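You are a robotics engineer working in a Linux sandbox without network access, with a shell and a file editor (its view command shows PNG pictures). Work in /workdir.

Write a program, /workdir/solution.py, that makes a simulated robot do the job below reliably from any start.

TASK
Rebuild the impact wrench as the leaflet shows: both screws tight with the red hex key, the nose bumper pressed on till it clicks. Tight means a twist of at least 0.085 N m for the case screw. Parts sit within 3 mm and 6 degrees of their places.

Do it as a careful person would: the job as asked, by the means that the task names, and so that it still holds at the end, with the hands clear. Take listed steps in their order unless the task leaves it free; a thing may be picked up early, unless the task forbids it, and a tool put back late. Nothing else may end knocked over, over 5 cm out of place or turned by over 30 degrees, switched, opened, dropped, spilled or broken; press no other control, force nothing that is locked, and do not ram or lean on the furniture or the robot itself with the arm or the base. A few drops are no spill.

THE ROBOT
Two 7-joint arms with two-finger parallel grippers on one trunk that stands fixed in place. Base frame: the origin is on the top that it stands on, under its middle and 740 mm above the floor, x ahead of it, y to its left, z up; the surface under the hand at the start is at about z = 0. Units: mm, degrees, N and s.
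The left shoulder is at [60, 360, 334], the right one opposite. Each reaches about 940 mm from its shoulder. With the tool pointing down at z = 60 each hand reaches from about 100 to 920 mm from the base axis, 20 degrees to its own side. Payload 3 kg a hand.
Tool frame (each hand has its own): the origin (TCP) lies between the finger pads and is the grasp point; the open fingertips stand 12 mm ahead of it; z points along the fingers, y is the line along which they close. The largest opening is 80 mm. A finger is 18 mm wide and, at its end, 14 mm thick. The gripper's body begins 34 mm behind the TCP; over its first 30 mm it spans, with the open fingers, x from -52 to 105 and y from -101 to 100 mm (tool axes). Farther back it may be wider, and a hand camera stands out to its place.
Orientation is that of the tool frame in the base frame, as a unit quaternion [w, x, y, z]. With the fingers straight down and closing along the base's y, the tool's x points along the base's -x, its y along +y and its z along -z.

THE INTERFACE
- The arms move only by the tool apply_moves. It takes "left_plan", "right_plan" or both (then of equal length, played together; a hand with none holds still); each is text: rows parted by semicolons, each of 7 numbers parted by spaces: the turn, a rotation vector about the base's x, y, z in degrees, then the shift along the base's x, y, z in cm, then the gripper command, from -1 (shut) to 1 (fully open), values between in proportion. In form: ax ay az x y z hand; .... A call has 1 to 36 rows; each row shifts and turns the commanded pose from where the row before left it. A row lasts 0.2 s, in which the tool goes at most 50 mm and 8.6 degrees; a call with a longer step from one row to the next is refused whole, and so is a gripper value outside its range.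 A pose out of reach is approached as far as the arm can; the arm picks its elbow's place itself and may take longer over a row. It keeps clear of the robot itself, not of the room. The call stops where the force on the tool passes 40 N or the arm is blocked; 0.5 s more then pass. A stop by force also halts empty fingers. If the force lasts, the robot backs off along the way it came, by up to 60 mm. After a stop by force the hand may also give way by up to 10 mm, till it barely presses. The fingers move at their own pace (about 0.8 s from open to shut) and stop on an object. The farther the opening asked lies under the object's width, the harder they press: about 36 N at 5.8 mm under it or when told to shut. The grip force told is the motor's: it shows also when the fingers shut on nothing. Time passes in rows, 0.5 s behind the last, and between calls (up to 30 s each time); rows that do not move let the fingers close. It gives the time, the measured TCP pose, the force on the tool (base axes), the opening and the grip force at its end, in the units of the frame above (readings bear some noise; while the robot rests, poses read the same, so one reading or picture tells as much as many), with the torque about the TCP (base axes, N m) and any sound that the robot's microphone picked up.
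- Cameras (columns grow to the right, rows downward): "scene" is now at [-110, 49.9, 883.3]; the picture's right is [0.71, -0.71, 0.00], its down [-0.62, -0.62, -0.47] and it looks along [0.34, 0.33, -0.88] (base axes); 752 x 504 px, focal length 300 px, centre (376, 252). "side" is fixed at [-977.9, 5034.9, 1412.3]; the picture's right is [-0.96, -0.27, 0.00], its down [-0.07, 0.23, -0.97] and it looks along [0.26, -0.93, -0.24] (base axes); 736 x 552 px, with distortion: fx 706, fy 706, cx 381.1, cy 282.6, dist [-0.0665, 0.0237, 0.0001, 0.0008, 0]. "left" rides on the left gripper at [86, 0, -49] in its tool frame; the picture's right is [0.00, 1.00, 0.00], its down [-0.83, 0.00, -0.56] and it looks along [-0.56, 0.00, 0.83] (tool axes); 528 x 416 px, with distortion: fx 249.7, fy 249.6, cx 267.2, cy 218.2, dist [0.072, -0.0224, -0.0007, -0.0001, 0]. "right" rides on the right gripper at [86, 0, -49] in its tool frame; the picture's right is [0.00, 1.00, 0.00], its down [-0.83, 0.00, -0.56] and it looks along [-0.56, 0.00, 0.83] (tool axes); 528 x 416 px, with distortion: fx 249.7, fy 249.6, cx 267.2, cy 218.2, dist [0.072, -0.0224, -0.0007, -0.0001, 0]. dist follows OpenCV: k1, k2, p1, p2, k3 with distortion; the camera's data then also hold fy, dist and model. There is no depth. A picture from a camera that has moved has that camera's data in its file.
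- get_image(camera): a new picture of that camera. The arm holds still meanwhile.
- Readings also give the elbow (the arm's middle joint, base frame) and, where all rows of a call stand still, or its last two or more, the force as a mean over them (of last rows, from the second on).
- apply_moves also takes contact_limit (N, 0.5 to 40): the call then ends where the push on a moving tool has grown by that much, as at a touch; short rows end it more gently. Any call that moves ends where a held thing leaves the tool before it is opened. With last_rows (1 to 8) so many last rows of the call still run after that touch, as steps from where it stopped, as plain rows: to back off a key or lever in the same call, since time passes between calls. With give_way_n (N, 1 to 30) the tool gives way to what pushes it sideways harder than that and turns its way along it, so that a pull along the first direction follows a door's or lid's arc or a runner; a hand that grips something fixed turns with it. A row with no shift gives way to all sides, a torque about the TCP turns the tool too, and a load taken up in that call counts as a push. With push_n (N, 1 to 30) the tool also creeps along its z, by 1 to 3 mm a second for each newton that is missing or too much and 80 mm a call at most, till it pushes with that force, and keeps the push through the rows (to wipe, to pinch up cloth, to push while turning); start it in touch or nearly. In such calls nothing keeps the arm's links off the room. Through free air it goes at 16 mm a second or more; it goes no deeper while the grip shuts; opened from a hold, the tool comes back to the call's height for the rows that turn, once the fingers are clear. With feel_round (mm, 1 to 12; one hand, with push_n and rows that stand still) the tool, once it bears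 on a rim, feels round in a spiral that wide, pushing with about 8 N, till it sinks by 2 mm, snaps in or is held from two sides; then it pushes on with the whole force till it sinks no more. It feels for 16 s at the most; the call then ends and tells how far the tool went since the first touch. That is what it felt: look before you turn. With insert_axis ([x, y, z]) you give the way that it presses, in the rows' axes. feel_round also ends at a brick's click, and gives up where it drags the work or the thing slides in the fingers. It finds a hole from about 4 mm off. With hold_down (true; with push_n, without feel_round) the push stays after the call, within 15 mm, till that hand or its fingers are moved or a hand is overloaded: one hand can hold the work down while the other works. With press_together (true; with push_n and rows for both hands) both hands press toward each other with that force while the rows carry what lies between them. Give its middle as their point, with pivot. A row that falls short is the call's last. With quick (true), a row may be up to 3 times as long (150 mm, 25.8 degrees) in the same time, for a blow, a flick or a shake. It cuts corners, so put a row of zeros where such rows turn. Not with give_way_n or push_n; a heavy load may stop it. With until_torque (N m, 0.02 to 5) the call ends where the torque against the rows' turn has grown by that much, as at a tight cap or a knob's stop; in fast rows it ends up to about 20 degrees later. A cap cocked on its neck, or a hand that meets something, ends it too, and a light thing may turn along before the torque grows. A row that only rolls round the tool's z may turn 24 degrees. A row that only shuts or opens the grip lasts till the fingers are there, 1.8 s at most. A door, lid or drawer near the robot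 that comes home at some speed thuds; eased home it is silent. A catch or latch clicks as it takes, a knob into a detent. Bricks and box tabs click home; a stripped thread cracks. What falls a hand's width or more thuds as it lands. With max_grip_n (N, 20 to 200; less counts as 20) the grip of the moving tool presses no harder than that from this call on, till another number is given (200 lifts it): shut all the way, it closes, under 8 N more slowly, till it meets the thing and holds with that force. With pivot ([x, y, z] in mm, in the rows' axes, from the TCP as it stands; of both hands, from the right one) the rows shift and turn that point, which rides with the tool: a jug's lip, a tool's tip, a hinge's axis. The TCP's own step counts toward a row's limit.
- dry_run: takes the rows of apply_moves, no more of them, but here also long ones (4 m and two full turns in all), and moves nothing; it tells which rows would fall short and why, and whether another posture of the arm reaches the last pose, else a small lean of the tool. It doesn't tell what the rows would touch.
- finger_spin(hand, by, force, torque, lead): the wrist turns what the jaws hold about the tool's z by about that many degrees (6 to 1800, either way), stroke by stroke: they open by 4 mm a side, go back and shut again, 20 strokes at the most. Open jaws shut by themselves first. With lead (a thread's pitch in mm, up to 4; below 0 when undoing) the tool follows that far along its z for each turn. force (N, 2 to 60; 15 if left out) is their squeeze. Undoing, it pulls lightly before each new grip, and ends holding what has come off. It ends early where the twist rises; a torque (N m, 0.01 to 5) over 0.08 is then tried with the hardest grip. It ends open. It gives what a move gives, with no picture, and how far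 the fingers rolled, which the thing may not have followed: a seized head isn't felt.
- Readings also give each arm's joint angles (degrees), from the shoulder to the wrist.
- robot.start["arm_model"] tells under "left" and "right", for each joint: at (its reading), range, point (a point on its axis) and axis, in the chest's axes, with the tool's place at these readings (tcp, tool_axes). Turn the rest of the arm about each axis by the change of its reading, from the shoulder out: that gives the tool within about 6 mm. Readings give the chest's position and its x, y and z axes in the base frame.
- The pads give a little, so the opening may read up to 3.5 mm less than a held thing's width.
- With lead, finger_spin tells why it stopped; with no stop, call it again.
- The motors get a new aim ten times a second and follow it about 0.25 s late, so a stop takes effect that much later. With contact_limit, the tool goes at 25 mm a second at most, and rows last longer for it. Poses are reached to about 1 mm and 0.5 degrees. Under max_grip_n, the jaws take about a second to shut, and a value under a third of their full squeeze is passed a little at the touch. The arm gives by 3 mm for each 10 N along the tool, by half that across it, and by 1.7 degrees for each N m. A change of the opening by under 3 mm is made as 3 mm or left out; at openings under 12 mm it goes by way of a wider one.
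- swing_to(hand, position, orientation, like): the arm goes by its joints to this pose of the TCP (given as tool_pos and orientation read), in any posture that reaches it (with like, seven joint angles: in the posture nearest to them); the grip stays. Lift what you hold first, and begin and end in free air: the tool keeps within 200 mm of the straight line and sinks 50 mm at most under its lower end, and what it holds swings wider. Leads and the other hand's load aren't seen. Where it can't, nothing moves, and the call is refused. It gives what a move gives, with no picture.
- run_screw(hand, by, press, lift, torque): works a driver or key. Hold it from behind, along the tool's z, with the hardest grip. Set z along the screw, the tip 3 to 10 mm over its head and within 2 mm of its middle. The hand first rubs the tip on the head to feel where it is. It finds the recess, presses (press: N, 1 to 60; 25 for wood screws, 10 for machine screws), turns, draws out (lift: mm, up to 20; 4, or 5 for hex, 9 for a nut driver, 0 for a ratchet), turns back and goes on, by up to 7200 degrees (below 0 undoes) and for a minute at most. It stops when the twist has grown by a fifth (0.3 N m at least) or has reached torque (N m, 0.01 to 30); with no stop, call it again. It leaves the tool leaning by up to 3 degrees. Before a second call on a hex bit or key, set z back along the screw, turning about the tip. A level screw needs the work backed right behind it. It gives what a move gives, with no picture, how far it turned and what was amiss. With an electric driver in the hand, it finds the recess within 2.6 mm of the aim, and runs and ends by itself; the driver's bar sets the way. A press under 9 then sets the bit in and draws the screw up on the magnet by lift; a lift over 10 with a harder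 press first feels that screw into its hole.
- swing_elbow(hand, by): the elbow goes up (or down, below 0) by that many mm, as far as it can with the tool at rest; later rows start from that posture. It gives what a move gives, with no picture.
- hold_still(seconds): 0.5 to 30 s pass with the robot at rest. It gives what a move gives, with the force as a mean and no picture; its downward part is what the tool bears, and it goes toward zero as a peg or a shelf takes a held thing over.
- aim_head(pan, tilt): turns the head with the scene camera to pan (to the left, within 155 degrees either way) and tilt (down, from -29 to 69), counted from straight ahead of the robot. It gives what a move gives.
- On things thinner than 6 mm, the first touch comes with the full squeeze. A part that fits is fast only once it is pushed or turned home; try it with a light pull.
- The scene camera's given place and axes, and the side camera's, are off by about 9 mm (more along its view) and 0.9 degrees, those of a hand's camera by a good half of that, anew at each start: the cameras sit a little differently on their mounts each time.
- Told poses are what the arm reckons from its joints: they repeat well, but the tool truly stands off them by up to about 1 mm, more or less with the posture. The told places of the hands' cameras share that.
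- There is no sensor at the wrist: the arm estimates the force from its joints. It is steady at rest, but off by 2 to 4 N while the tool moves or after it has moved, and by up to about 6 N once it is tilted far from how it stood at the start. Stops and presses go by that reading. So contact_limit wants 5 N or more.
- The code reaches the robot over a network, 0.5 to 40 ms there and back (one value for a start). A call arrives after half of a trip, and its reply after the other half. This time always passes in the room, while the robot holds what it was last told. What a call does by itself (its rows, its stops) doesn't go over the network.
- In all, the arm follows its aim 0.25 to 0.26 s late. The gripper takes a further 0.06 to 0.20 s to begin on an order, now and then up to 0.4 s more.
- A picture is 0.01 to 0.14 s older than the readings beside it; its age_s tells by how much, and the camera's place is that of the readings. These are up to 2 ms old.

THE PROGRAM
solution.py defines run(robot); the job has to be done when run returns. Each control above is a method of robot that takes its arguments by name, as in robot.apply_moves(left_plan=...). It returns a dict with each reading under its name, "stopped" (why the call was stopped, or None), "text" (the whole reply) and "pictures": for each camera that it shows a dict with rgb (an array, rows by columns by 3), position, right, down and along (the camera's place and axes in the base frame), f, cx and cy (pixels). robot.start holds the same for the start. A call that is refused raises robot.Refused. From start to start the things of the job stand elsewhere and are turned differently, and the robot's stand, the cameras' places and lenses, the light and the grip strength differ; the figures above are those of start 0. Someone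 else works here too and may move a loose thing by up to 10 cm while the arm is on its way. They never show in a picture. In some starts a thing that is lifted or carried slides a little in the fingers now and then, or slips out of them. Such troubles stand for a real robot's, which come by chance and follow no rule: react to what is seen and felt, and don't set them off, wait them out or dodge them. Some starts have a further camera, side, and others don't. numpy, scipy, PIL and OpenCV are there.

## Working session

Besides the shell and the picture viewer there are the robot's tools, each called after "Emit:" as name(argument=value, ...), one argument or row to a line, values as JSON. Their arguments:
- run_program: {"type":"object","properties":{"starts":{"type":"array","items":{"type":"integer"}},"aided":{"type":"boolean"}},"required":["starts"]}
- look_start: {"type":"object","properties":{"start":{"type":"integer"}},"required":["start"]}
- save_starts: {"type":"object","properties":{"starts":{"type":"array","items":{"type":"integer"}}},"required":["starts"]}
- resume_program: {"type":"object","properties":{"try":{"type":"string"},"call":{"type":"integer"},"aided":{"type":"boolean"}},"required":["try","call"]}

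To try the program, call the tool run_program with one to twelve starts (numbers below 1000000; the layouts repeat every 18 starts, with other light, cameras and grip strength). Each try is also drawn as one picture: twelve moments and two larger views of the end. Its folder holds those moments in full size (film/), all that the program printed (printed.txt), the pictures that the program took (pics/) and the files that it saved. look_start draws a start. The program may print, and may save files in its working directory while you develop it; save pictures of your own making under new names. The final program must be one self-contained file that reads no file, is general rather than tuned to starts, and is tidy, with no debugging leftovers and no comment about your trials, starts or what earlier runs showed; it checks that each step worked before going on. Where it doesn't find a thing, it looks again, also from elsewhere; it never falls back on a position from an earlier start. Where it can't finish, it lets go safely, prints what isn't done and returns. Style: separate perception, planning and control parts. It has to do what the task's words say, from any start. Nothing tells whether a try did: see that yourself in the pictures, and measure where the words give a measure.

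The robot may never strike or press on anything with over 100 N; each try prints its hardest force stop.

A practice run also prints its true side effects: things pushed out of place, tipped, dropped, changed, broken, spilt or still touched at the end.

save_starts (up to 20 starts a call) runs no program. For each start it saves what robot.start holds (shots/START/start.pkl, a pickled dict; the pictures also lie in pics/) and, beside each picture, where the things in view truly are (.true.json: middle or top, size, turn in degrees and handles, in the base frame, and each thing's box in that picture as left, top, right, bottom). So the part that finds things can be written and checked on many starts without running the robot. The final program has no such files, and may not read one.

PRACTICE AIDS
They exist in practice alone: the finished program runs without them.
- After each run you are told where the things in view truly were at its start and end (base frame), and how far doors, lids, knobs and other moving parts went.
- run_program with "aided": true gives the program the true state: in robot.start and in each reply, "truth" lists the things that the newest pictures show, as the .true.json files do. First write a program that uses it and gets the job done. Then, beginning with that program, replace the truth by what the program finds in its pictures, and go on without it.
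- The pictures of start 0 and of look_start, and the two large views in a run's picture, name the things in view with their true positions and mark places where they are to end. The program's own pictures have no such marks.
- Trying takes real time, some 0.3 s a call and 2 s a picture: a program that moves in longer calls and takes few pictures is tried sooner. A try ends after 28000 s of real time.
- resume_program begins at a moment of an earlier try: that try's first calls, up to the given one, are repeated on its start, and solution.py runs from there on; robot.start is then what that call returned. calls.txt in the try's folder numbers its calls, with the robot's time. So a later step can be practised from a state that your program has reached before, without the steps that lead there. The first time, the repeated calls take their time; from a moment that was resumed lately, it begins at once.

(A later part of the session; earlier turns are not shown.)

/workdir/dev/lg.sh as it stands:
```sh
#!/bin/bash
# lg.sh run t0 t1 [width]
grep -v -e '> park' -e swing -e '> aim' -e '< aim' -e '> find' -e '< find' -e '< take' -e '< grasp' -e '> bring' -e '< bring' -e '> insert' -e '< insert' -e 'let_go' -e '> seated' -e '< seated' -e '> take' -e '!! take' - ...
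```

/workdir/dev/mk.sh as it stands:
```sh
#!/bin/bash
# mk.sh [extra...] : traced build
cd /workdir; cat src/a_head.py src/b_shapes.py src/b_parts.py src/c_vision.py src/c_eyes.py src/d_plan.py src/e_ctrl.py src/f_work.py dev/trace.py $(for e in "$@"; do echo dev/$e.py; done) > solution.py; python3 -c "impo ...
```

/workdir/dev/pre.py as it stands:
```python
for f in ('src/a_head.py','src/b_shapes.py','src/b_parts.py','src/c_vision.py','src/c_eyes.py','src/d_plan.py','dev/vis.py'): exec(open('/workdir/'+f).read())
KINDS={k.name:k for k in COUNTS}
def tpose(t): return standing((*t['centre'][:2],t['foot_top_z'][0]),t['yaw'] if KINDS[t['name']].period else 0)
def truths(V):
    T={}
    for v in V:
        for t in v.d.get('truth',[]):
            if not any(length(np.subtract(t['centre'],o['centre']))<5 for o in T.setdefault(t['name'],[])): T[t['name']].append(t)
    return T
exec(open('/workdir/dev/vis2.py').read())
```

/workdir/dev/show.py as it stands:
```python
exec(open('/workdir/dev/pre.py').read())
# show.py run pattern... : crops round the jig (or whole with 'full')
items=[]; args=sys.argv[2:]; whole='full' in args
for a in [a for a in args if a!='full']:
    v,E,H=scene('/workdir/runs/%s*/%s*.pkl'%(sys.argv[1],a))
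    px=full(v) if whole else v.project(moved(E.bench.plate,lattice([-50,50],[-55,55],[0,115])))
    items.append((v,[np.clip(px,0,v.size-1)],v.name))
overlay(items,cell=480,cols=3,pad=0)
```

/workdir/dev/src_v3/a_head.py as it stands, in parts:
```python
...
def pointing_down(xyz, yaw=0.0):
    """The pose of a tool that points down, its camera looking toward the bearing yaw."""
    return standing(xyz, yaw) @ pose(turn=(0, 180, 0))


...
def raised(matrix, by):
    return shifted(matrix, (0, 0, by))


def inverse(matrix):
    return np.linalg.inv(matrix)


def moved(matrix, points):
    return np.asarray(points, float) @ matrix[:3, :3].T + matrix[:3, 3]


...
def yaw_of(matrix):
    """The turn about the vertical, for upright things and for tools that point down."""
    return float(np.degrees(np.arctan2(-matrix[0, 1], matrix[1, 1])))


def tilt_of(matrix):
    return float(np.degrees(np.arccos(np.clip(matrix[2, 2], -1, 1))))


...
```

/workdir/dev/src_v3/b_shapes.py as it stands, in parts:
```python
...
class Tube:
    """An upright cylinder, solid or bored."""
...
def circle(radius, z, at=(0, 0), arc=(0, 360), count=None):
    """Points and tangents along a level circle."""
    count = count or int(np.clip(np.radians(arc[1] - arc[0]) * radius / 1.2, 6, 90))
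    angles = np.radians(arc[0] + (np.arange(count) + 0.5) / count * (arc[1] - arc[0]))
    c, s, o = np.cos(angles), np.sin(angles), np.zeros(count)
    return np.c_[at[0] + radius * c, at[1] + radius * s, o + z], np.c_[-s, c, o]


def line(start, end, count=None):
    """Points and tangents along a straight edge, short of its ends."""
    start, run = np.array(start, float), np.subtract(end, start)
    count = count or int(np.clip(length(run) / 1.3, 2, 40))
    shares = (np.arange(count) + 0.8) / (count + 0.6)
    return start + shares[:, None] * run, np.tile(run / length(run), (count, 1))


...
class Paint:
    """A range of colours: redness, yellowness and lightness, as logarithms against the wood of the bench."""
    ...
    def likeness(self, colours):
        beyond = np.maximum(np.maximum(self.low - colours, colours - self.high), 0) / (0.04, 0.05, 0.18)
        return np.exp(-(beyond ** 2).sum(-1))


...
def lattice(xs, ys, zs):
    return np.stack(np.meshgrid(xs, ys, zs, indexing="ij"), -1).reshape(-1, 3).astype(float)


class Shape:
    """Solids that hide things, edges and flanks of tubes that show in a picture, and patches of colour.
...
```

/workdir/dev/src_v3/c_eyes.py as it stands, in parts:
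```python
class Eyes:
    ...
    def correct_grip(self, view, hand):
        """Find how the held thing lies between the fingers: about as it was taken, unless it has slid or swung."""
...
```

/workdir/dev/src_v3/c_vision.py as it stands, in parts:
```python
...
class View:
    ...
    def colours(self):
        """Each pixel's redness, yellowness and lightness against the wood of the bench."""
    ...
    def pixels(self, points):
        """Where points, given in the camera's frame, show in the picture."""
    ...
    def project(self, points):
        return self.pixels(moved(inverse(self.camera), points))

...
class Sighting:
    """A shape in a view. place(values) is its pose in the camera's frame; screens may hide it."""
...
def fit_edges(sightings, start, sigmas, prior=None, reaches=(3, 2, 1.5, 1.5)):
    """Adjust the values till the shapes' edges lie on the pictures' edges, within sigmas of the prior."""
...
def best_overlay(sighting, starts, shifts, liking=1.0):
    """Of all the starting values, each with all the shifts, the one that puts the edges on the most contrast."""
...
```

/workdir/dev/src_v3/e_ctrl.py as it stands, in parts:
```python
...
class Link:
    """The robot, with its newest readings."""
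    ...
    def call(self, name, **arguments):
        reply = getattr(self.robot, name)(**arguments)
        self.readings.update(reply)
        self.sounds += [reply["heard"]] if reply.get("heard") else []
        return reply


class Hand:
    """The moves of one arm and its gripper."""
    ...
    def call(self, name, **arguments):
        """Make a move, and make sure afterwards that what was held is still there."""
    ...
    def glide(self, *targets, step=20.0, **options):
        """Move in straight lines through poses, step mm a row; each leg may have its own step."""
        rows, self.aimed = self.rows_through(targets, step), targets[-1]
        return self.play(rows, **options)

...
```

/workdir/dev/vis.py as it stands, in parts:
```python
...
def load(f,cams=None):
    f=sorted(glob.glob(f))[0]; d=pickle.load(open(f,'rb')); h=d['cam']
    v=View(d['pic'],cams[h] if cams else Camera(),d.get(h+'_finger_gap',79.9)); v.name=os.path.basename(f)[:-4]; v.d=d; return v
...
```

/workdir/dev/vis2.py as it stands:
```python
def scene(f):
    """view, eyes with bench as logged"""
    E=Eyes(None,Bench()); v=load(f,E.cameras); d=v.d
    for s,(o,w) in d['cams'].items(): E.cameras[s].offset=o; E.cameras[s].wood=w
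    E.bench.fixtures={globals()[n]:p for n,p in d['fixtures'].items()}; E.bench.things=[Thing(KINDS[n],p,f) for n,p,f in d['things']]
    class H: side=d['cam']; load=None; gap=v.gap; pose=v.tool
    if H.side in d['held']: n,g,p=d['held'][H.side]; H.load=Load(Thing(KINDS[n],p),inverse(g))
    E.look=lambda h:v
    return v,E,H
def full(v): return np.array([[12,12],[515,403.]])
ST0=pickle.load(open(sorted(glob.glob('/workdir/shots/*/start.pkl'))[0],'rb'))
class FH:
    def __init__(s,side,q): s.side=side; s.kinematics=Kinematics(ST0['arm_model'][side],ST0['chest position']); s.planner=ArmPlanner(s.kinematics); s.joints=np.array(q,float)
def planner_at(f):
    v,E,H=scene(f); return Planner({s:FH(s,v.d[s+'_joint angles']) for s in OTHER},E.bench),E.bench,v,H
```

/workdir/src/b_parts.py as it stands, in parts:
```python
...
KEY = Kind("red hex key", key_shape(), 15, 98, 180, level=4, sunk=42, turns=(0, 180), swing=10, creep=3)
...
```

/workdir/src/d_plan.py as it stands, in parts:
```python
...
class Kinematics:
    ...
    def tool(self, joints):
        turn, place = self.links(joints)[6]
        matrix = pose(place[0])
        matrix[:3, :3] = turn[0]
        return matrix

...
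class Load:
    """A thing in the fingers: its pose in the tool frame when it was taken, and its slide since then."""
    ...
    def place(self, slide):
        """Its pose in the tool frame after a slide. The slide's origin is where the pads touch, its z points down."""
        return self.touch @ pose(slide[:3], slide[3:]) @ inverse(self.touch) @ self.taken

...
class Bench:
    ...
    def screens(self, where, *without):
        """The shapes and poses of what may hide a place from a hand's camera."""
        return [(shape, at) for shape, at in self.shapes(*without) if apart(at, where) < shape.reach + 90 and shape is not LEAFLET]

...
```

```bash
cd /workdir; cat > dev/t43.py <<'EOF'
exec(open('/workdir/dev/pre.py').read())
from scipy.optimize import least_squares
RED2=Paint((0.3,-0.35,-3),(4,0.05,0.5))
PTS=lattice([-37.4,37.4],[0],[100.2,115.3])
fs=sorted(glob.glob('/workdir/runs/03[01]*/*aim_key.pkl')+glob.glob('/workdir/runs/026*/*aim_key.pkl'))
R=[]
for f in fs:
    v,E,H=scene(f); load_=H.load
    t=[t for t in v.d['truth'] if t['name']=='red hex key']
    if not t: continue
    t=t[0]
    old=E.correct_grip(v,H); w=v.tool@inverse(H.load.grip); eo=v.tool[:3,:3].T@(moved(w,(0,0,58))-t['centre'])
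    px=v.project(moved(w,PTS)); c=int(px[:,0].mean())
    rows=np.flatnonzero((RED2.likeness(v.colours[:,c-12:c+13])>0.5).sum(1)>10)
    R.append((f[14:30],rows[0]-px[:,1].min(),rows[-1]-px[:,1].max(),px[:,1].min(),px[:,1].max(),*eo))
A=np.array([r[1:] for r in R]); ok=abs(A[:,4])<2
print(np.percentile(A[ok,:4],[0,5,25,50,75,95,100],axis=0))
for r in R:
    if abs(r[5])<2 and (abs(r[1]+1)>4 or abs(r[2])>4): print(r[0],np.array(r[1:]).round(1))
print(A[~ok].round(1)[::3])
EOF
python3 dev/t43.py | cut -c1-120 | head -60
```

```text
[[ -7.44 -73.45 183.39 314.9 ]
 [ -0.94 -55.01 202.15 350.52]
 [ -0.55  -7.97 229.43 391.9 ]
 [ -0.14  -2.85 245.05 415.56]
 [  0.37  -1.35 258.79 419.91]
 [  2.02  -0.23 269.7  461.3 ]
 [ 33.58   0.48 296.4  485.32]]
030_start44/0360 [ -0.9  -6.9 248.9 421.9   0.1   0.5   0.1]
030_start44/0362 [ -0.8  -5.  248.8 420.    1.1   0.7   0.3]
030_start44/0366 [ -0.7 -61.  248.7 424.    0.9   0.8  -1.1]
030_start44/0368 [ -0.2 -62.  248.2 424.    0.4   0.6  -1. ]
030_start44/0372 [ -0.2  -9.8 248.2 424.8   0.   -0.2  -0.8]
030_start44/0374 [ -0.5 -11.9 248.5 426.9  -0.9   0.4  -1.6]
030_start44/0378 [ -0.8  -9.8 248.8 424.8  -1.1  -0.   -0.3]
030_start44/0380 [ -0.8  -6.9 248.8 421.9   0.6  -0.6  -0.1]
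030_start44/0384 [ -0.7  -9.2 248.7 424.2   0.8   0.3  -1.6]
030_start44/0386 [ -0.7  -9.3 248.7 424.3   0.1   0.5  -1.5]
030_start44/0390 [ -0.7  -8.3 248.7 423.3  -0.8  -0.4  -0.9]
030_start44/0392 [ -0.4  -6.6 248.4 421.6   0.7  -0.8  -0.3]
030_start44/0401 [  1.1 -10.  227.9 398.   -1.9   1.1  -2.3]
030_start46/0438 [ -6.4 -69.  225.4 484.   -1.1  -0.4  -1.5]
030_start46/0440 [ -7.4 -70.3 226.4 485.3  -1.1  -0.5  -1.4]
030_start46/0467 [ -0.  -50.  252.  423.   -0.   -0.4   0.1]
030_start46/0469 [ -0.1 -30.4 252.1 420.4  -0.4  -0.7   0.4]
030_start46/0473 [ -0.3  -5.5 252.3 420.5   1.    0.6   0.7]
030_start46/0475 [ -0.3  -6.  252.3 421.    0.9  -0.   -0. ]
030_start46/0479 [  0.3  -7.1 253.7 422.1  -0.3  -0.4   0.4]
030_start46/0481 [ -0.7  -6.2 253.7 421.2   0.3  -0.2   0.3]
030_start46/0485 [ -0.6  -6.6 254.6 421.6  -0.2   0.1  -0.2]
030_start46/0487 [ -0.7  -5.9 254.7 420.9  -0.5  -0.9  -0.3]
030_start46/0491 [ -0.3  -6.3 256.3 421.3  -0.1   0.    0. ]
030_start46/0493 [ -0.2  -4.3 256.2 419.3   0.3  -0.8   0.4]
030_start46/0502 [  0.1 -45.2 256.9 421.2   0.1  -0.6  -0.6]
030_start46/0504 [  0.2 -43.5 256.8 420.5  -0.2  -0.9   0.2]
030_start46/0508 [ -0.8  -4.5 257.8 419.5   0.4  -0.3   0. ]
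030_start46/0510 [ -0.7  -4.1 257.7 419.1   1.2  -0.5   0.4]
031_start54/0853 [ -0.4  -6.7 227.4 387.7   1.1   0.5  -0.2]
031_start54/0855 [  0.2 -59.4 227.8 387.4   0.9   0.4  -0.1]
031_start54/0878 [  0.4  -5.6 205.6 372.6  -0.1   0.2  -0.3]
031_start55/0797 [  0.1 -53.  269.9 464.   -0.3  -0.   -0.9]
031_start55/0799 [  0.3 -49.5 269.7 460.5   0.6   0.5  -1.1]
031_start55/0808 [  0.1 -73.5 269.9 459.5   1.6  -0.   -1.2]
031_start55/0810 [ -0.6 -48.2 269.6 461.2   0.8   0.2  -0.9]
031_start55/0814 [ -0.3 -49.3 270.3 462.3   1.7   0.9  -0.6]
031_start55/0816 [  0.7 -47.7 269.3 462.7   1.   -0.4  -1.4]
031_start55/0825 [  0.5 -54.3 269.5 463.3   0.7  -0.1  -1.4]
031_start55/0827 [  0.4 -55.7 269.6 463.7   0.8  -0.3  -1.3]
031_start55/0858 [ -3.4 -16.2 296.4 418.2  -0.2   0.   -0. ]
031_start55/0860 [ -2.9 -17.4 295.9 418.4   0.5   0.1  -0.3]
031_start56/0414 [  0.2  -5.7 238.8 401.7   0.9   0.8  -0.8]
031_start57/0461 [ 20.1  -2.7 193.9 338.7   0.1   0.    3.2]
031_start57/0466 [ 21.8   0.3 193.2 338.7   0.5  -0.3   2.8]
031_start57/0468 [ 21.7  -0.8 193.3 338.8   0.4   0.1   2.6]
031_start57/0480 [ 28.6  -0.9 183.4 314.9   1.9  -0.3   3.4]
031_start57/0482 [ 28.5  -0.9 183.5 314.9   1.7  -0.1   3. ]
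031_start57/0494 [ 33.6  -1.3 184.4 318.3   0.2  -0.2   5.2]
031_start57/0496 [ 30.5  -1.4 187.5 318.4   1.3  -0.1   4. ]
031_start58/0380 [ -0.6  -5.4 238.6 417.4  -0.4   0.4  -0.7]
031_start58/0384 [ -0.5  -8.4 240.5 417.4  -1.5  -0.3  -1.1]
031_start58/0386 [ -0.7  -7.9 240.7 416.9  -1.6   0.6  -0.3]
```

```bash
cd /workdir; cat dev/t32.py | head -40; ls runs; du -sh runs; df -h /workdir | tail -1
```

```text
exec(open('/workdir/dev/pre.py').read())
import collections
D=collections.defaultdict(list)
for r in sorted(sum((glob.glob('/workdir/runs/%s*'%a) for a in sys.argv[1:]),[])):
    last=None
    for f in sorted(glob.glob(r+'/*aim*.pkl')):
        v,E,H=scene(f)
        if H.load is None: continue
        if last is None or not np.allclose(last.thing.pose,H.load.thing.pose): last=H.load
        H.load=last; k=last.kind; fit=E.correct_grip(v,H); new=H.load is not last; last=H.load
        b=v.tool@inverse(last.grip); c=moved(b,(0,0,k.height/2)); T=[t for t in v.d['truth'] if t['name']==k.name]
        if not T: continue
        t=min(T,key=lambda t:length(c-t['centre'])); e=standing((0,0,0),-yaw_of(v.tool))[:3,:3]@(c-t['centre']); dt=tilt_of(b)-t['tilt']
        D[k.name].append((*fit.values[[0,2,4]],*e,dt,fit.match))
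        if new or length(e)>2.6: print(r[-2:],v.name[:4],k.name[-6:],'NEW' if new else '',fit.values.round(1),'m%.2f'%fit.match,'err',e.round(1),'dt%.0f'%dt)
for k,a in D.items(): a=np.array(a); print(k[-8:],len(a),'mean',a.mean(0).round(1),'sd',a.std(0).round(1))
002_start2
003_start2
004_start2
005_start2
006_start2
007_start2
008_start2
009_start2
010_start2
011_start2
012_start2
013_start2
014_start2
015_start2
016_start2
017_start2
018_start2
019_start2
020_start2
021_start18
021_start19
021_start21
021_start22
021_start23
021_start24
021_start25
021_start26
021_start27
022_start28
022_start33
023_start29
023_start30
023_start33
024_start29
024_start30
024_start31
024_start32
024_start33
024_start34
024_start35
025_start30
026_start36
027_start37
027_start38
028_start41
028_start44
028_start45
028_start46
028_start49
028_start51
029_start41
029_start44
029_start45
029_start46
030_start44
030_start46
031_start54
031_start55
031_start56
031_start57
031_start58
031_start60
3.8G	runs
/dev/vda        252G  5.4G   76G   7% /
```

```bash
cd /workdir; cat > dev/t44.py <<'EOF'
exec(open('/workdir/dev/pre.py').read())
RED2=Paint((0.3,-0.35,-3),(4,0.05,0.5))
def key_shape2(ns,ne,nt,nf):
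    edges = [line((-33, y, 114.2), (33, y, 114.2), ns) for y in (7.05, -7.05)] + [circle(2.6, 0.2,count=nt)]
    edges += [line((x, -4, z), (x, 4, z), ne) for x in (37.4, -37.4) for z in (115.3, 100.2)]
    return Shape(KEY.shape.solids, edges, [Tube(2.85, 1, 80)])
def starts_for(v,s,load,swings,asides):
    c=int(v.centre[0]); rows=np.flatnonzero((RED2.likeness(v.colours[:,c-25:c+25])>0.5).sum(1)>12)
    rows=rows[rows>150]
    ends=lattice([-37.4,37.4],[0],[100.2,115.3]); out=[]
    for sw in swings:
        for a in asides:
            downs=np.arange(-8,14,2.)
            r=[v.pixels(moved(s.place(np.array([a,0,d,0,sw,0.])),ends))[:,1].min() for d in downs]
            d=np.interp(-rows[0],-np.array(r),downs) if r[0]>r[-1] else np.interp(rows[0],r,downs)
            out.append((a,0,d,0,sw,0))
    return out
def est(v,E,load,shape,mode):
    s=Sighting(v,shape,lambda x:inverse(v.camera)@v.tool@load.place(x),v.screens+E.bench.screens(v.tool))
    fits=[]
    for st in starts_for(v,s,load,np.arange(-20,21,mode['step']),mode['asides']):
        if not -5<st[2]<12: continue
        st=best_overlay(s,[np.add(st,(0,0,0,r,0,0)) for r in (-4,-2,-1,0,1,2,4)],np.zeros((1,3)))
        fits.append(fit_edges([s],st,(1.5,.4,1.5,1,2,1),st*(0,0,1,1,1,0),reaches=(3,2,1.5)))
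    return max(fits,key=lambda f:f.support-mode['pen']*abs(f.values[0]))
fs=sorted(glob.glob('/workdir/runs/03[01]*/*aim_key.pkl')+glob.glob('/workdir/runs/026*/*aim_key.pkl'))
fs=[f for f in fs if 'start57' in f][::2]+[f for f in fs if 'start57' not in f][::4]
for name,shape,mode in [('old',KEY.shape,dict(step=2,asides=[0],pen=1)),('w',key_shape2(20,20,40,0),dict(step=2,asides=[0],pen=1)),('w3',key_shape2(20,20,40,0),dict(step=3,asides=[-5,0,5],pen=1))]:
    R=[]; t0=time.time()
    for f in fs:
        v,E,H=scene(f); t=[t for t in v.d['truth'] if t['name']=='red hex key']
        if not t: continue
        t=t[0]; g=H.load.grip
        if tilt_of(g)<160: continue
        yaw=0 if abs(yaw_of(g))<90 else 180
        load_=Load(H.load.thing,inverse(pointing_down((0,0,110),yaw)))
        fit=est(v,E,load_,shape,mode); w=v.tool@load_.place(fit.values); e=v.tool[:3,:3].T@(moved(w,(0,0,58))-t['centre'])
        R.append((*e,tilt_of(w)-t['tilt']))
        if abs(e[0])>2.5: print('  ',f[22:30],fit.values.round(1),'m%.2f'%fit.match,e.round(1),round(R[-1][3]))
    R=np.array(R); print(name,len(R),'%.2fs'%((time.time()-t0)/len(R)),np.median(R,0),np.percentile(np.abs(R),[50,90,98],axis=0).round(1).tolist())
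EOF
python3 dev/t44.py | cut -c1-150 | head -70
```

```text
   t57/0398 [ 0.4  0.5  1.1  0.   1.9 -0. ] m0.61 [2.6 0.1 1.7] 2
   t57/0416 [-0.1  0.5 12.  -1.8  2.8  0.9] m0.72 [-5.7 -0.   0.2] -6
   t57/0422 [-0.1  0.4 12.  -1.2  2.8  1. ] m0.63 [-4.9 -0.5 -0. ] -7
   t57/0428 [ 0.1  0.4 11.9 -1.   3.5  0.9] m0.64 [-4.  -0.5 -0.1] -6
   t57/0434 [-0.1  0.3 11.8 -0.9  2.9  0.9] m0.66 [-4.9  0.3  0.6] -7
   t57/0440 [ 0.   0.3 11.8 -0.7  3.4  0.9] m0.65 [-4.5 -0.5  0.5] -6
   t57/0446 [-0.2  0.3 11.8 -0.6  2.4  0.9] m0.61 [-5.5 -0.2  0.2] -7
   t57/0452 [-0.2  0.3 11.7 -0.5  2.8  0.9] m0.60 [-4.9  0.3 -0. ] -7
   t57/0459 [ 0.   0.3 12.  -0.5  3.2  0.9] m0.60 [-4.4  0.5 -0.1] -6
   t57/0466 [ 0.3  0.3 11.3 -0.6  3.5  0.7] m0.71 [-4.4 -0.4 -0.1] -5
   t57/0477 [ 0.7  0.4 12.1 -0.3  1.8  0.4] m0.49 [-17.5   0.7  -2.2] -18
   t57/0482 [ 0.7  0.4 12.1 -0.3  1.9  0.5] m0.50 [-17.7   0.3  -2. ] 0
   t57/0496 [ 1.1  0.2 11.2  0.6  7.2  0.4] m0.61 [-12.5   0.5  -0.7] -9
   t44/0360 [-0.  -0.2 -1.7 -0.  -5.9  0.5] m0.68 [-3.9  0.2 -3. ] 6
   t44/0372 [ 0.2 -0.1 -1.7  0.2 -6.1  0.1] m0.70 [-3.8 -0.5 -3.1] 6
   t46/0473 [0.9 0.  0.6 0.1 2.8 0.1] m0.72 [3.5 0.6 0.9] 1
   t54/0878 [ 1.  -0.2  8.4 -1.1 -6.1 -0.4] m0.60 [-6.8  0.2  3.2] 5
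   t54/0890 [ 1.1 -0.4 10.1  0.1 -5.1 -0.7] m0.51 [-3.3 -0.1  5.2] 0
old 47 0.58s [-0.17  0.1  -0.08 -0.58] [[1.4, 0.4, 0.6, 1.0], [5.6, 1.0, 2.3, 6.9], [17.5, 1.1, 3.4, 9.4]]
   t57/0416 [-0.2  0.5 12.1 -1.9  2.7  0.8] m0.62 [-5.8 -0.   0.2] -6
   t57/0422 [-0.1  0.4 11.9 -1.2  2.7  0.9] m0.57 [-4.9 -0.5 -0.1] -7
   t57/0428 [ 0.2  0.4 11.8 -1.   3.4  0.9] m0.60 [-4.1 -0.5 -0.2] -6
   t57/0434 [-0.   0.3 11.5 -0.9  2.9  0.8] m0.60 [-4.8  0.3  0.3] -7
   t57/0440 [ 0.2  0.3 11.5 -0.7  3.4  0.8] m0.58 [-4.4 -0.6  0.2] -6
   t57/0446 [-0.2  0.3 11.8 -0.6  2.5  0.9] m0.55 [-5.5 -0.2  0.2] -7
   t57/0452 [-0.1  0.3 11.5 -0.5  2.7  0.7] m0.55 [-4.9  0.3 -0.2] -7
   t57/0459 [-0.2  0.3 11.8 -0.4  2.6  0.8] m0.55 [-5.   0.5 -0.3] -7
   t57/0466 [ 0.6  0.3 11.  -0.6  3.7  0.6] m0.63 [-4.  -0.4 -0.4] -5
   t57/0477 [ 0.9  0.4 12.  -0.3  2.1  0.4] m0.42 [-17.1   0.7  -2.4] -18
   t57/0482 [ 0.8  0.3 12.  -0.3  2.   0.5] m0.42 [-17.5   0.3  -2.1] 0
   t57/0496 [ 1.7  0.2 10.6  0.6  7.7  0.3] m0.56 [-11.6   0.5  -1.4] -9
   t44/0372 [ 0.4 -0.1 -2.1  0.2 -6.5  0.1] m0.67 [-4.  -0.5 -3.6] 6
   t44/0384 [ 0.1 -0.1 -2.1  0.2 -7.   0.1] m0.63 [-4.1 -0.  -4.4] 6
   t54/0878 [ 1.2 -0.1  8.2 -1.1 -5.8 -0.4] m0.61 [-6.4  0.2  3. ] 5
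   t54/0890 [ 0.3 -0.5 11.5  0.  -4.9 -0.6] m0.57 [-3.9 -0.2  6.6] 0
   t58/0423 [ 0.1 -0.  -4.5  0.1 -2.9  0.1] m0.63 [-4.7 -0.  -2.9] 2
w 47 0.60s [-0.49 -0.04 -0.15 -0.56] [[1.2, 0.3, 0.6, 1.1], [5.6, 1.0, 2.6, 7.0], [17.1, 1.1, 4.6, 9.7]]
   t57/0398 [-4.4  0.3  4.5 -0.2 -4.7 -0.6] m0.61 [-7.5  0.1  4.9] 1
   t57/0416 [ 2.9  0.4 11.6 -1.9 10.1  0.4] m0.61 [ 3.1 -0.1 -0.9] 1
   t57/0422 [ 0.1  0.4 11.1 -1.2  1.7  0.8] m0.56 [-5.6 -0.5 -0.9] -8
   t57/0428 [ 0.2  0.4 11.2 -1.   2.5  0.8] m0.57 [-4.8 -0.5 -0.8] -7
   t57/0434 [ 2.2  0.3 12.3 -0.4  9.3  0.4] m0.56 [ 2.6 -0.1  0.5] -1
   t57/0440 [ 2.6  0.2 11.9 -0.5  9.6  0.4] m0.57 [ 3.  -0.7  0. ] 0
   t57/0446 [ 2.9  0.4 11.7 -2.2  9.6  0.5] m0.59 [ 3.3  1.2 -0.6] 0
   t57/0452 [ 3.   0.4 11.5 -2.   9.7  0.4] m0.57 [ 3.8  1.6 -0.8] 0
   t57/0459 [ 2.5  0.2 12.  -0.3  9.4  0.4] m0.53 [ 3.1  0.3 -0.7] 0
   t57/0466 [ 2.6  0.2 11.8 -0.7  9.5  0.4] m0.63 [ 2.7 -0.4 -0.1] 1
   t57/0477 [ 3.6  0.4 13.2  0.  10.7  0.1] m0.59 [-7.5  0.5 -1.9] -9
   t57/0482 [ 3.6  0.4 12.6 -0.   9.8  0.2] m0.61 [-8.5  0.2 -2.2] -8
   t57/0496 [ 3.2  0.2 13.7  1.  15.   0.1] m0.60 [-4.4  0.2  0.6] -6
   t44/0372 [ 0.4 -0.1 -2.1  0.2 -6.5  0.1] m0.67 [-4.  -0.5 -3.6] 6
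   t44/0384 [-2.8  0.2  1.7  0.5 -6.6  0.2] m0.64 [-6.6  0.1 -0.6] 5
w3 47 1.10s [-0.23  0.05 -0.32 -0.23] [[1.1, 0.4, 0.6, 0.9], [5.1, 1.0, 2.0, 5.9], [7.6, 1.2, 3.7, 8.0]]
```

```bash
cd /workdir; sed -n 395,400p runs/031_start57/calls.txt | cut -c1-150; cat > dev/x_key.py <<'EOF'

def run(robot):
    link=Link(robot); STATE['link']=link
    h=Hand(link,'left'); h.opening=0
    base=pointing_down((285,41,300),0)
    def series(tag):
        for k,(z,yaw) in enumerate([(265,0),(300,0),(335,0)]):
            h.glide(pointing_down((285,41,z+10),0)); STATE['tag']=tag; link.call('get_image',camera='left')
    h.glide(raised(h.pose,45)); h.glide(base)
    series('s0')
    for k,(side,far) in enumerate([(1,6),(1,14),(1,26),(-1,8),(-1,22),(-1,36)]):
        x=285+side*50
        h.glide(pointing_down((x,0,330),0)); h.glide(pointing_down((x,0,240),0),contact_limit=6)
        h.glide(pointing_down((285+side*(34-far),0,240),0),step=2)
        h.glide(pointing_down((285+side*75,0,240),0),step=5); h.glide(pointing_down((285+side*75,0,330),0)); h.glide(pointing_down((285,41,330),0))
        series('s%d'%(k+1))
EOF
bash dev/mk.sh x_key
```

```text
395 595.9 s run_screw
396 597.1 s apply_moves
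397 597.1 s get_image
398 598.0 s apply_moves
399 598.1 s get_image
400 599.0 s apply_moves
```

Emit:
resume_program(
  try="031_start57",
  call=397,
  aided=true,
)

```text
start 57: the program ran to its end; ended at 725 s after 80 calls; force stops 0; side effects: wrench key is still touched; picture: runs/032_start57/film.png
truly, at the start (base frame, mm): planet gear middle [439.0, 302.0, 5.0], turned 36.0 degrees; planet gear middle [178.0, -97.0, 5.0], turned 59.0 degrees; planet gear middle [249.0, 314.0, 5.0], turned -80.0 degrees; ring gear spindle middle [277.0, 156.0, 34.0], turned -15.0 degrees; spring seat middle [455.0, 249.0, 6.0], turned -81.0 degrees; hammer spring middle [357.0, 87.0, 11.0], turned -61.0 degrees; striking hammer middle [128.0, 69.0, 13.0], turned 69.0 degrees; square drive anvil middle [383.0, 146.0, 25.0], turned -81.0 degrees; thrust washer middle [290.0, -125.0, 14.0], turned -90.0 degrees; hammer case middle [428.0, -174.0, 46.0], turned 30.0 degrees; case screw middle [225.0, -185.0, 40.0], turned -90.0 degrees; case screw middle [225.0, -235.0, 40.0], turned -90.0 degrees; nose bumper middle [380.0, -304.0, 6.0], turned 151.0 degrees; leaflet middle [639.0, 85.0, 133.0], turned -92.0 degrees
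truly, at the end (base frame, mm): planet gear middle [278.0, -12.0, 75.0], turned 142.0 degrees; planet gear middle [298.0, 0.0, 75.0], turned 66.0 degrees; planet gear middle [279.0, 12.0, 75.0], turned -111.0 degrees; ring gear spindle middle [284.0, -1.0, 104.0], turned -106.0 degrees; spring seat middle [284.0, -1.0, 92.0], turned -67.0 degrees; hammer spring middle [284.0, -1.0, 100.0], turned -77.0 degrees; striking hammer middle [284.0, -1.0, 125.0], turned -92.0 degrees; square drive anvil middle [284.0, 0.0, 155.0], turned -87.0 degrees; thrust washer middle [285.0, 0.0, 140.0], turned -147.0 degrees; hammer case middle [284.0, 0.0, 116.0], turned 88.0 degrees; case screw middle [285.0, 41.0, 105.0], turned -164.0 degrees; case screw middle [59.0, -159.0, 4.0], turned 127.0 degrees; nose bumper middle [380.0, -304.0, 6.0], turned 151.0 degrees; red hex key middle [320.0, 42.0, 317.0], turned -180.0 degrees; leaflet middle [639.0, 85.0, 133.0], turned -92.0 degrees
```

```bash
cd /workdir; grep -n 'fit case screw' runs/031_start57/log.txt | head; bash dev/lg.sh 031_start57 455 521 175 | head -70
```

```text
514: 382.2  > fit case screw seat<41.0 0.0 -1.0 y-0.0 t0.0>
563: 425.1  > fit case screw seat<-41.0 0.0 -1.0 y-0.0 t0.0>
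459 #343 l <287.6 -39.9 158.9 y-91.1 t0.3> F [-1.4 3.1 -0.1] gap 9 {push: 10, feel: 3} went: [3, -1.2, 0.1] | : it sank and bears again, or is held from two sides
459 grip m0.50 [0 0.2 0.2 0 0.1 0 ] err[-0.3 -2.7 -2 ] yaw0 tilt3
461 #345 l <287.2 -40 208.8 y-91.1 t0.3> F [-0.7 0.7 -2 ] gap 9 
462 #347 l <287 -39.8 264.5 y-91.1 t0.3> F [0.1 2.1 -0.9] gap 9 
463 grip m0.80 [0.1 0.6 0.1 0.2 0.9 0 ] err[0 -1.2 -1.4] yaw0 tilt3
463 M hammer case m0.60 [0.7 -0.8 -0.3 0 0 1 ] err[-0.6 0.2 -0.8] yaw-1 tilt0
466 #351 l <286 -37.9 208.1 y-89.2 t1.2> F [0.3 1.3 -0.5] gap 9 
466 grip m0.80 [0.1 0.6 0.2 0.2 0.5 0 ] err[-0.3 -1.6 -1.3] yaw0 tilt1
466 M hammer case m0.61 [1.1 -1.1 -1.2 0 0 1.2] err[-0.1 -0.1 -1.7] yaw-1 tilt0
466 #353 l <287 -38.2 207.3 y-89.2 t0.7> F [-0.8 1.4 -0.2] gap 9 
466 MISS screw l 3.94 tool 0.44 3.92 grip 1.54 1.31 tilt 2
472 #354 l <285.6 -37.4 160 y-88.7 t0.7> F [-1.3 2 0.9] gap 9 {cl: 6} T
473 #355 l <285.7 -37.6 160 y-88.7 t0.6> F [-1.9 3.7 5.6] gap 9 {push: 7} 
473 grip m0.56 [0 0.4 0.4 0 0 0 ] err[0.4 -1 -1.7] yaw0 tilt0
483 #357 l <284.4 -38.7 153.8 y-89.2 t2.1> F [1.3 1 -0.9] gap 9 {push: 10, feel: 3} went: [-1.2, -1.1, -6.3] | : it sank and bears again, or is held from two sides
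483 grip m0.00 [0 0 0 0 0 0.] err[0.1 -4 -1.8] yaw0 tilt2
484 #359 l <284.1 -38.7 208.7 y-89.2 t2> F [-0.7 0.2 -1.8] gap 9 
486 #361 l <284.1 -38.6 265.6 y-89.1 t2.1> F [0 1.6 -1.2] gap 9 
487 grip m0.78 [0.1 0.6 0.2 0.2 0.5 0 ] err[-0.2 -2.4 -2.6] yaw0 tilt3
487 M hammer case m0.60 [-0.9 -0.1 -0.4 0 0 -0.1] err[-0.2 -0.1 -0.9] yaw0 tilt0
489 #365 l <284.5 -37.9 209.2 y-90.2 t0.8> F [0.4 1.3 -0.1] gap 8.4 
489 grip m0.78 [0.1 0.6 0.2 0.2 0.9 0 ] err[0 -1.8 -1.8] yaw0 tilt2
489 M hammer case m0.63 [-0.5 -0.3 -1.4 0 0 -1 ] err[0.2 -0.3 -1.9] yaw-1 tilt0
490 #367 l <284.6 -37.8 206.2 y-91 t0.8> F [0 1.6 0.2] gap 8.4 
490 MISS screw l 2.51 tool 2.43 -0.63 grip 2.76 -0.07 tilt 2
495 #368 l <284.8 -39 158.7 y-91 t0.6> F [-0.8 2.3 0 ] gap 8.4 {cl: 6} T
497 #369 l <284.6 -38.5 154.1 y-91 t0.8> F [-1.7 1.8 3.7] gap 8.4 {push: 7} 
497 grip m0.00 [0 0 0 0 0 0.] err[0.3 -2.4 -2.5] yaw0 tilt2
510 #371 l <284.6 -38.4 143.3 y-91.3 t1.2> F [-1.8 1.5 -0.7] gap 8.4 {push: 10, feel: 3} went: [0, 0.1, -10.5] | : it sank and bears again, or is held from two sides
511 #372 l <284.6 -38.4 143.3 y-91.3 t1.2> F [-1.8 2.7 -1.4] gap 18.3 
512 #373 l <284.3 -38 158 y-91.1 t1.2> F [-0.3 1.4 -2.3] gap 18.3 
513 #375 l <284 -37.8 217.3 y-91.3 t1.2> F [0 1.1 -1.2] gap 18.3 
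513 M case screw m0.72 [0.3 1.2 -0.2 -0.5 0 0 ] err[-0.2 0.5 -0.3] yaw0 tilt0
513 > tighten seat<41 0 71 y0 t0>
513 > grasp key<226.9 -309 4 y-0.2 t0> Reach(left <226.9 -309 114 y179.8 t0> hover72 c31 q[67 34 11 93 -7 54 -100.])
518 #379 l <226.6 -309 186.1 y179.7 t0.2> F [0.3 1.8 -0.6] gap 31.3 
518 M red hex key m0.85 [0.1 -0.9 0 0 0 0 ] err[1.9 0.1 -0.8] yaw0 tilt0
519 #381 l <227 -310 161 y179.7 t0.2> F [-1.4 1.2 1.4] gap 31.3 
519 M red hex key m0.78 [-0.5 -0.1 0 0 0 0.1] err[1.5 -0.1 -0.8] yaw0 tilt0
```

```bash
cd /workdir; bash dev/lg.sh 031_start57 382 459 175 | head -70; python3 dev/show.py 031_start57 0324 0338 0342 0356 0370 0376; ls runs/031_start57 | grep -E '^03[1-7]' | tr '\n' ' '
```

```text
382 #292 r <284.8 0.4 216.8 y102.7 t0.5> F [-1.6 -1.2 -0.8] gap 40 
382 M hammer case m0.70 [-0.1 -0.3 0 0.1 0 -0.1] err[0.7 -0.1 -0.5] yaw0 tilt0
382 > fit case screw seat<41 0 -1 y0 t0>
382 > grasp screw<225 -187.8 4 y0 t0> Reach(left <222.9 -185.6 79 y-45 t0> hover72 c46 q[72 18 2 123 -1 38 29.])
400 #300 l <222.9 -185.6 151.1 y-44.9 t0.2> F [-0.3 1.7 0.3] gap 24.8 
400 M case screw m0.67 [-0.8 3.7 0 0 0 0 ] err[-0.8 0.9 -0.1] yaw0 tilt0
401 #302 l <222.2 -182 125.7 y-44.8 t0.4> F [-0.1 1.6 0.1] gap 24.8 
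401 M case screw m0.72 [-0.3 0.5 0 0 0 0 ] err[-1.1 1.4 -0.1] yaw0 tilt0
404 #305 l <221.8 -181.1 79 y-45.3 t0.2> F [-0.4 0.5 -0.6] gap 24.8 {cl: 8} 
405 #306 l <221.8 -181 79 y-45.3 t0.2> F [-0.2 0.3 -0.5] gap 8.7 
406 #307 l <221.6 -180.2 126.7 y-45.3 t0.2> F [0.3 0.9 -2.5] gap 8.7 
408 #309 l <221.8 -179.9 194.7 y-45.3 t0.2> F [-0.1 0.9 -2.4] gap 8.7 
411 grip m0.71 [-0.1 0.4 0 0.4 -0.5 0 ] err[-0.1 -0.8 -1.7] yaw0 tilt0
411 M hammer case m0.65 [-0.9 0.1 -0.8 0 0 0.2] err[-0.2 0.1 -1.3] yaw0 tilt0
413 #314 l <284 44.1 209 y-90.2 t0.4> F [-0.5 2.3 -0.8] gap 8.7 
413 grip m0.66 [0 0.3 -0.1 0.4 -0.2 0 ] err[0.1 -0.6 -1.8] yaw0 tilt1
413 M hammer case m0.71 [-0.6 0.4 -0.9 0 0 0.3] err[0.1 0.4 -1.4] yaw0 tilt0
414 #316 l <285.4 45 207.1 y-89.7 t0.2> F [-0.9 2.2 -0.9] gap 8.7 
414 MISS screw l 2.80 tool 2.01 1.96 grip 1.59 1.93 tilt 0
421 #317 l <284.4 45.2 143.6 y-89.7 t0.6> F [0.1 1 0 ] gap 8.4 {cl: 6} T
422 #318 l <285.6 44.2 143.4 y-89.7 t0.6> F [0.6 0.5 -0.6] gap 18.6 
423 #319 l <284.6 44.4 158.4 y-89.7 t0.6> F [0.4 1.1 -0.8] gap 18.6 
425 #321 l <284.3 44.9 217.2 y-89.7 t0.6> F [-0.5 1.2 -1.5] gap 18.6 
425 M case screw m0.58 [0 1.2 -0.2 -0.7 -0.1 0 ] err[-0.1 2.4 -0.3] yaw0 tilt0
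425 > fit case screw seat<-41 0 -1 y0 t0>
425 > grasp screw<226.4 -234.7 4 y0 t0> Reach(left <226.4 -231.7 79 y-90 t0> hover72 c50 q[75 25 -1 113 0 42 -16.])
429 #324 l <226.5 -231.8 150.7 y-90.2 t0.2> F [-0.8 3 -0.9] gap 26.4 
429 M case screw m0.76 [-1.6 0.8 0 0 0 0 ] err[-0.2 1.1 -0.1] yaw0 tilt0
430 #326 l <224.1 -230.4 126.2 y-90.2 t0.1> F [1 0.8 -0.7] gap 26.4 
430 M case screw m0.77 [0.1 0 0 0 0 0 ] err[-0.1 1.1 -0.1] yaw0 tilt0
433 #329 l <224.8 -230.5 78.7 y-89.8 t0.2> F [-0.7 2.2 -0.1] gap 26.4 {cl: 8} 
434 #330 l <224.8 -230.5 78.8 y-89.8 t0.2> F [-0.6 2 0 ] gap 9 
436 #331 l <224 -230.7 126.4 y-89.8 t0.2> F [0 1.9 -2.2] gap 9 
437 #333 l <224.4 -230.3 194.8 y-89.8 t0.3> F [-0.9 0.9 -0.5] gap 9 
439 grip m0.83 [0 0.5 0.2 0.2 -0.5 0 ] err[0.5 -0.8 -2.4] yaw0 tilt0
439 M hammer case m0.63 [-0.6 -0.1 -0.5 0 0 -0.8] err[0.1 -0.1 -1 ] yaw0 tilt0
441 #337 l <283.7 -37.6 208.4 y-90.6 t0.5> F [0.3 1.8 0.2] gap 9 
441 grip m0.82 [0 0.5 0.2 0.2 0.1 0 ] err[0.1 -0.1 -2.2] yaw0 tilt1
441 M hammer case m0.64 [-0.2 -0.2 -1.3 0 0 -1 ] err[0.5 -0.2 -1.8] yaw0 tilt0
442 #339 l <283.9 -37.7 207.3 y-91.5 t0.2> F [-0.2 1.6 -0.1] gap 9 
442 MISS screw l 0.42 tool -0.16 -0.39 grip 0.07 -0.07 tilt 0
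447 #340 l <284.2 -38.3 159.5 y-91.1 t0.1> F [0.3 0.3 0.4] gap 9 {cl: 6} T
449 #341 l <284.4 -38.7 158.7 y-91.1 t0.2> F [-1.2 0.2 7.1] gap 9 {push: 7} 
449 grip m0.56 [0 0.3 0.3 0 0 0 ] err[0 -1.7 -1.9] yaw0 tilt3
0313_aim_screw.pkl 0315_aim_screw.pkl 0322_seated.pkl 0325_find_screw.pkl 0327_find_screw.pkl 0336_aim_screw.pkl 0338_aim_screw.pkl 0342_insert_screw.pkl 0344_insert_screw.pkl 0350_aim_screw.pkl 0352_aim_screw.pkl 0356_insert_screw.pkl 0358_insert_screw.pkl 0364_aim_screw.pkl 0366_aim_screw.pkl 0370_insert_screw.pkl 0376_seated.pkl Traceback (most recent call last):
  File "/workdir/dev/show.py", line 5, in <module>
    v,E,H=scene('/workdir/runs/%s*/%s*.pkl'%(sys.argv[1],a))
          ~~~~~^^^^^^^^^^^^^^^^^^^^^^^^^^^^^^^^^^^^^^^^^^^^^
  File "<string>", line 3, in scene
  File "<string>", line 3, in load
IndexError: list index out of range
```

```bash
cd /workdir; cat > dev/tr.py <<'EOF'
import glob,pickle,sys,os
last=None
for f in sorted(glob.glob('/workdir/runs/%s*/0*.pkl'%sys.argv[1])):
    d=pickle.load(open(f,'rb')); T=sorted((t['centre'],t['tilt']) for t in d.get('truth',[]) if sys.argv[2] in t['name'])
    n=int(os.path.basename(f)[:4])
    if T and T!=last and int(sys.argv[3])<=n<=int(sys.argv[4]): print(os.path.basename(f)[:-4],T)
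    last=T
EOF
python3 dev/tr.py 031_start57 screw 370 420; python3 dev/tr.py 032_start57 screw 0 420 | head -8; grep -c . runs/032_start57/log.txt
```

```text
0370_insert_screw [([285.0, -41.0, 116.0], 2), ([285.0, 41.0, 105.0], 0)]
0376_seated [([285.0, -41.0, 105.0], 0), ([285.0, 41.0, 105.0], 0)]
0410_aim_key [([285.0, -41.0, 105.0], 0), ([285.0, 41.0, 103.0], 0)]
0004_s0 [([59.0, -159.0, 4.0], 88), ([285.0, 41.0, 105.0], 0)]
59
```

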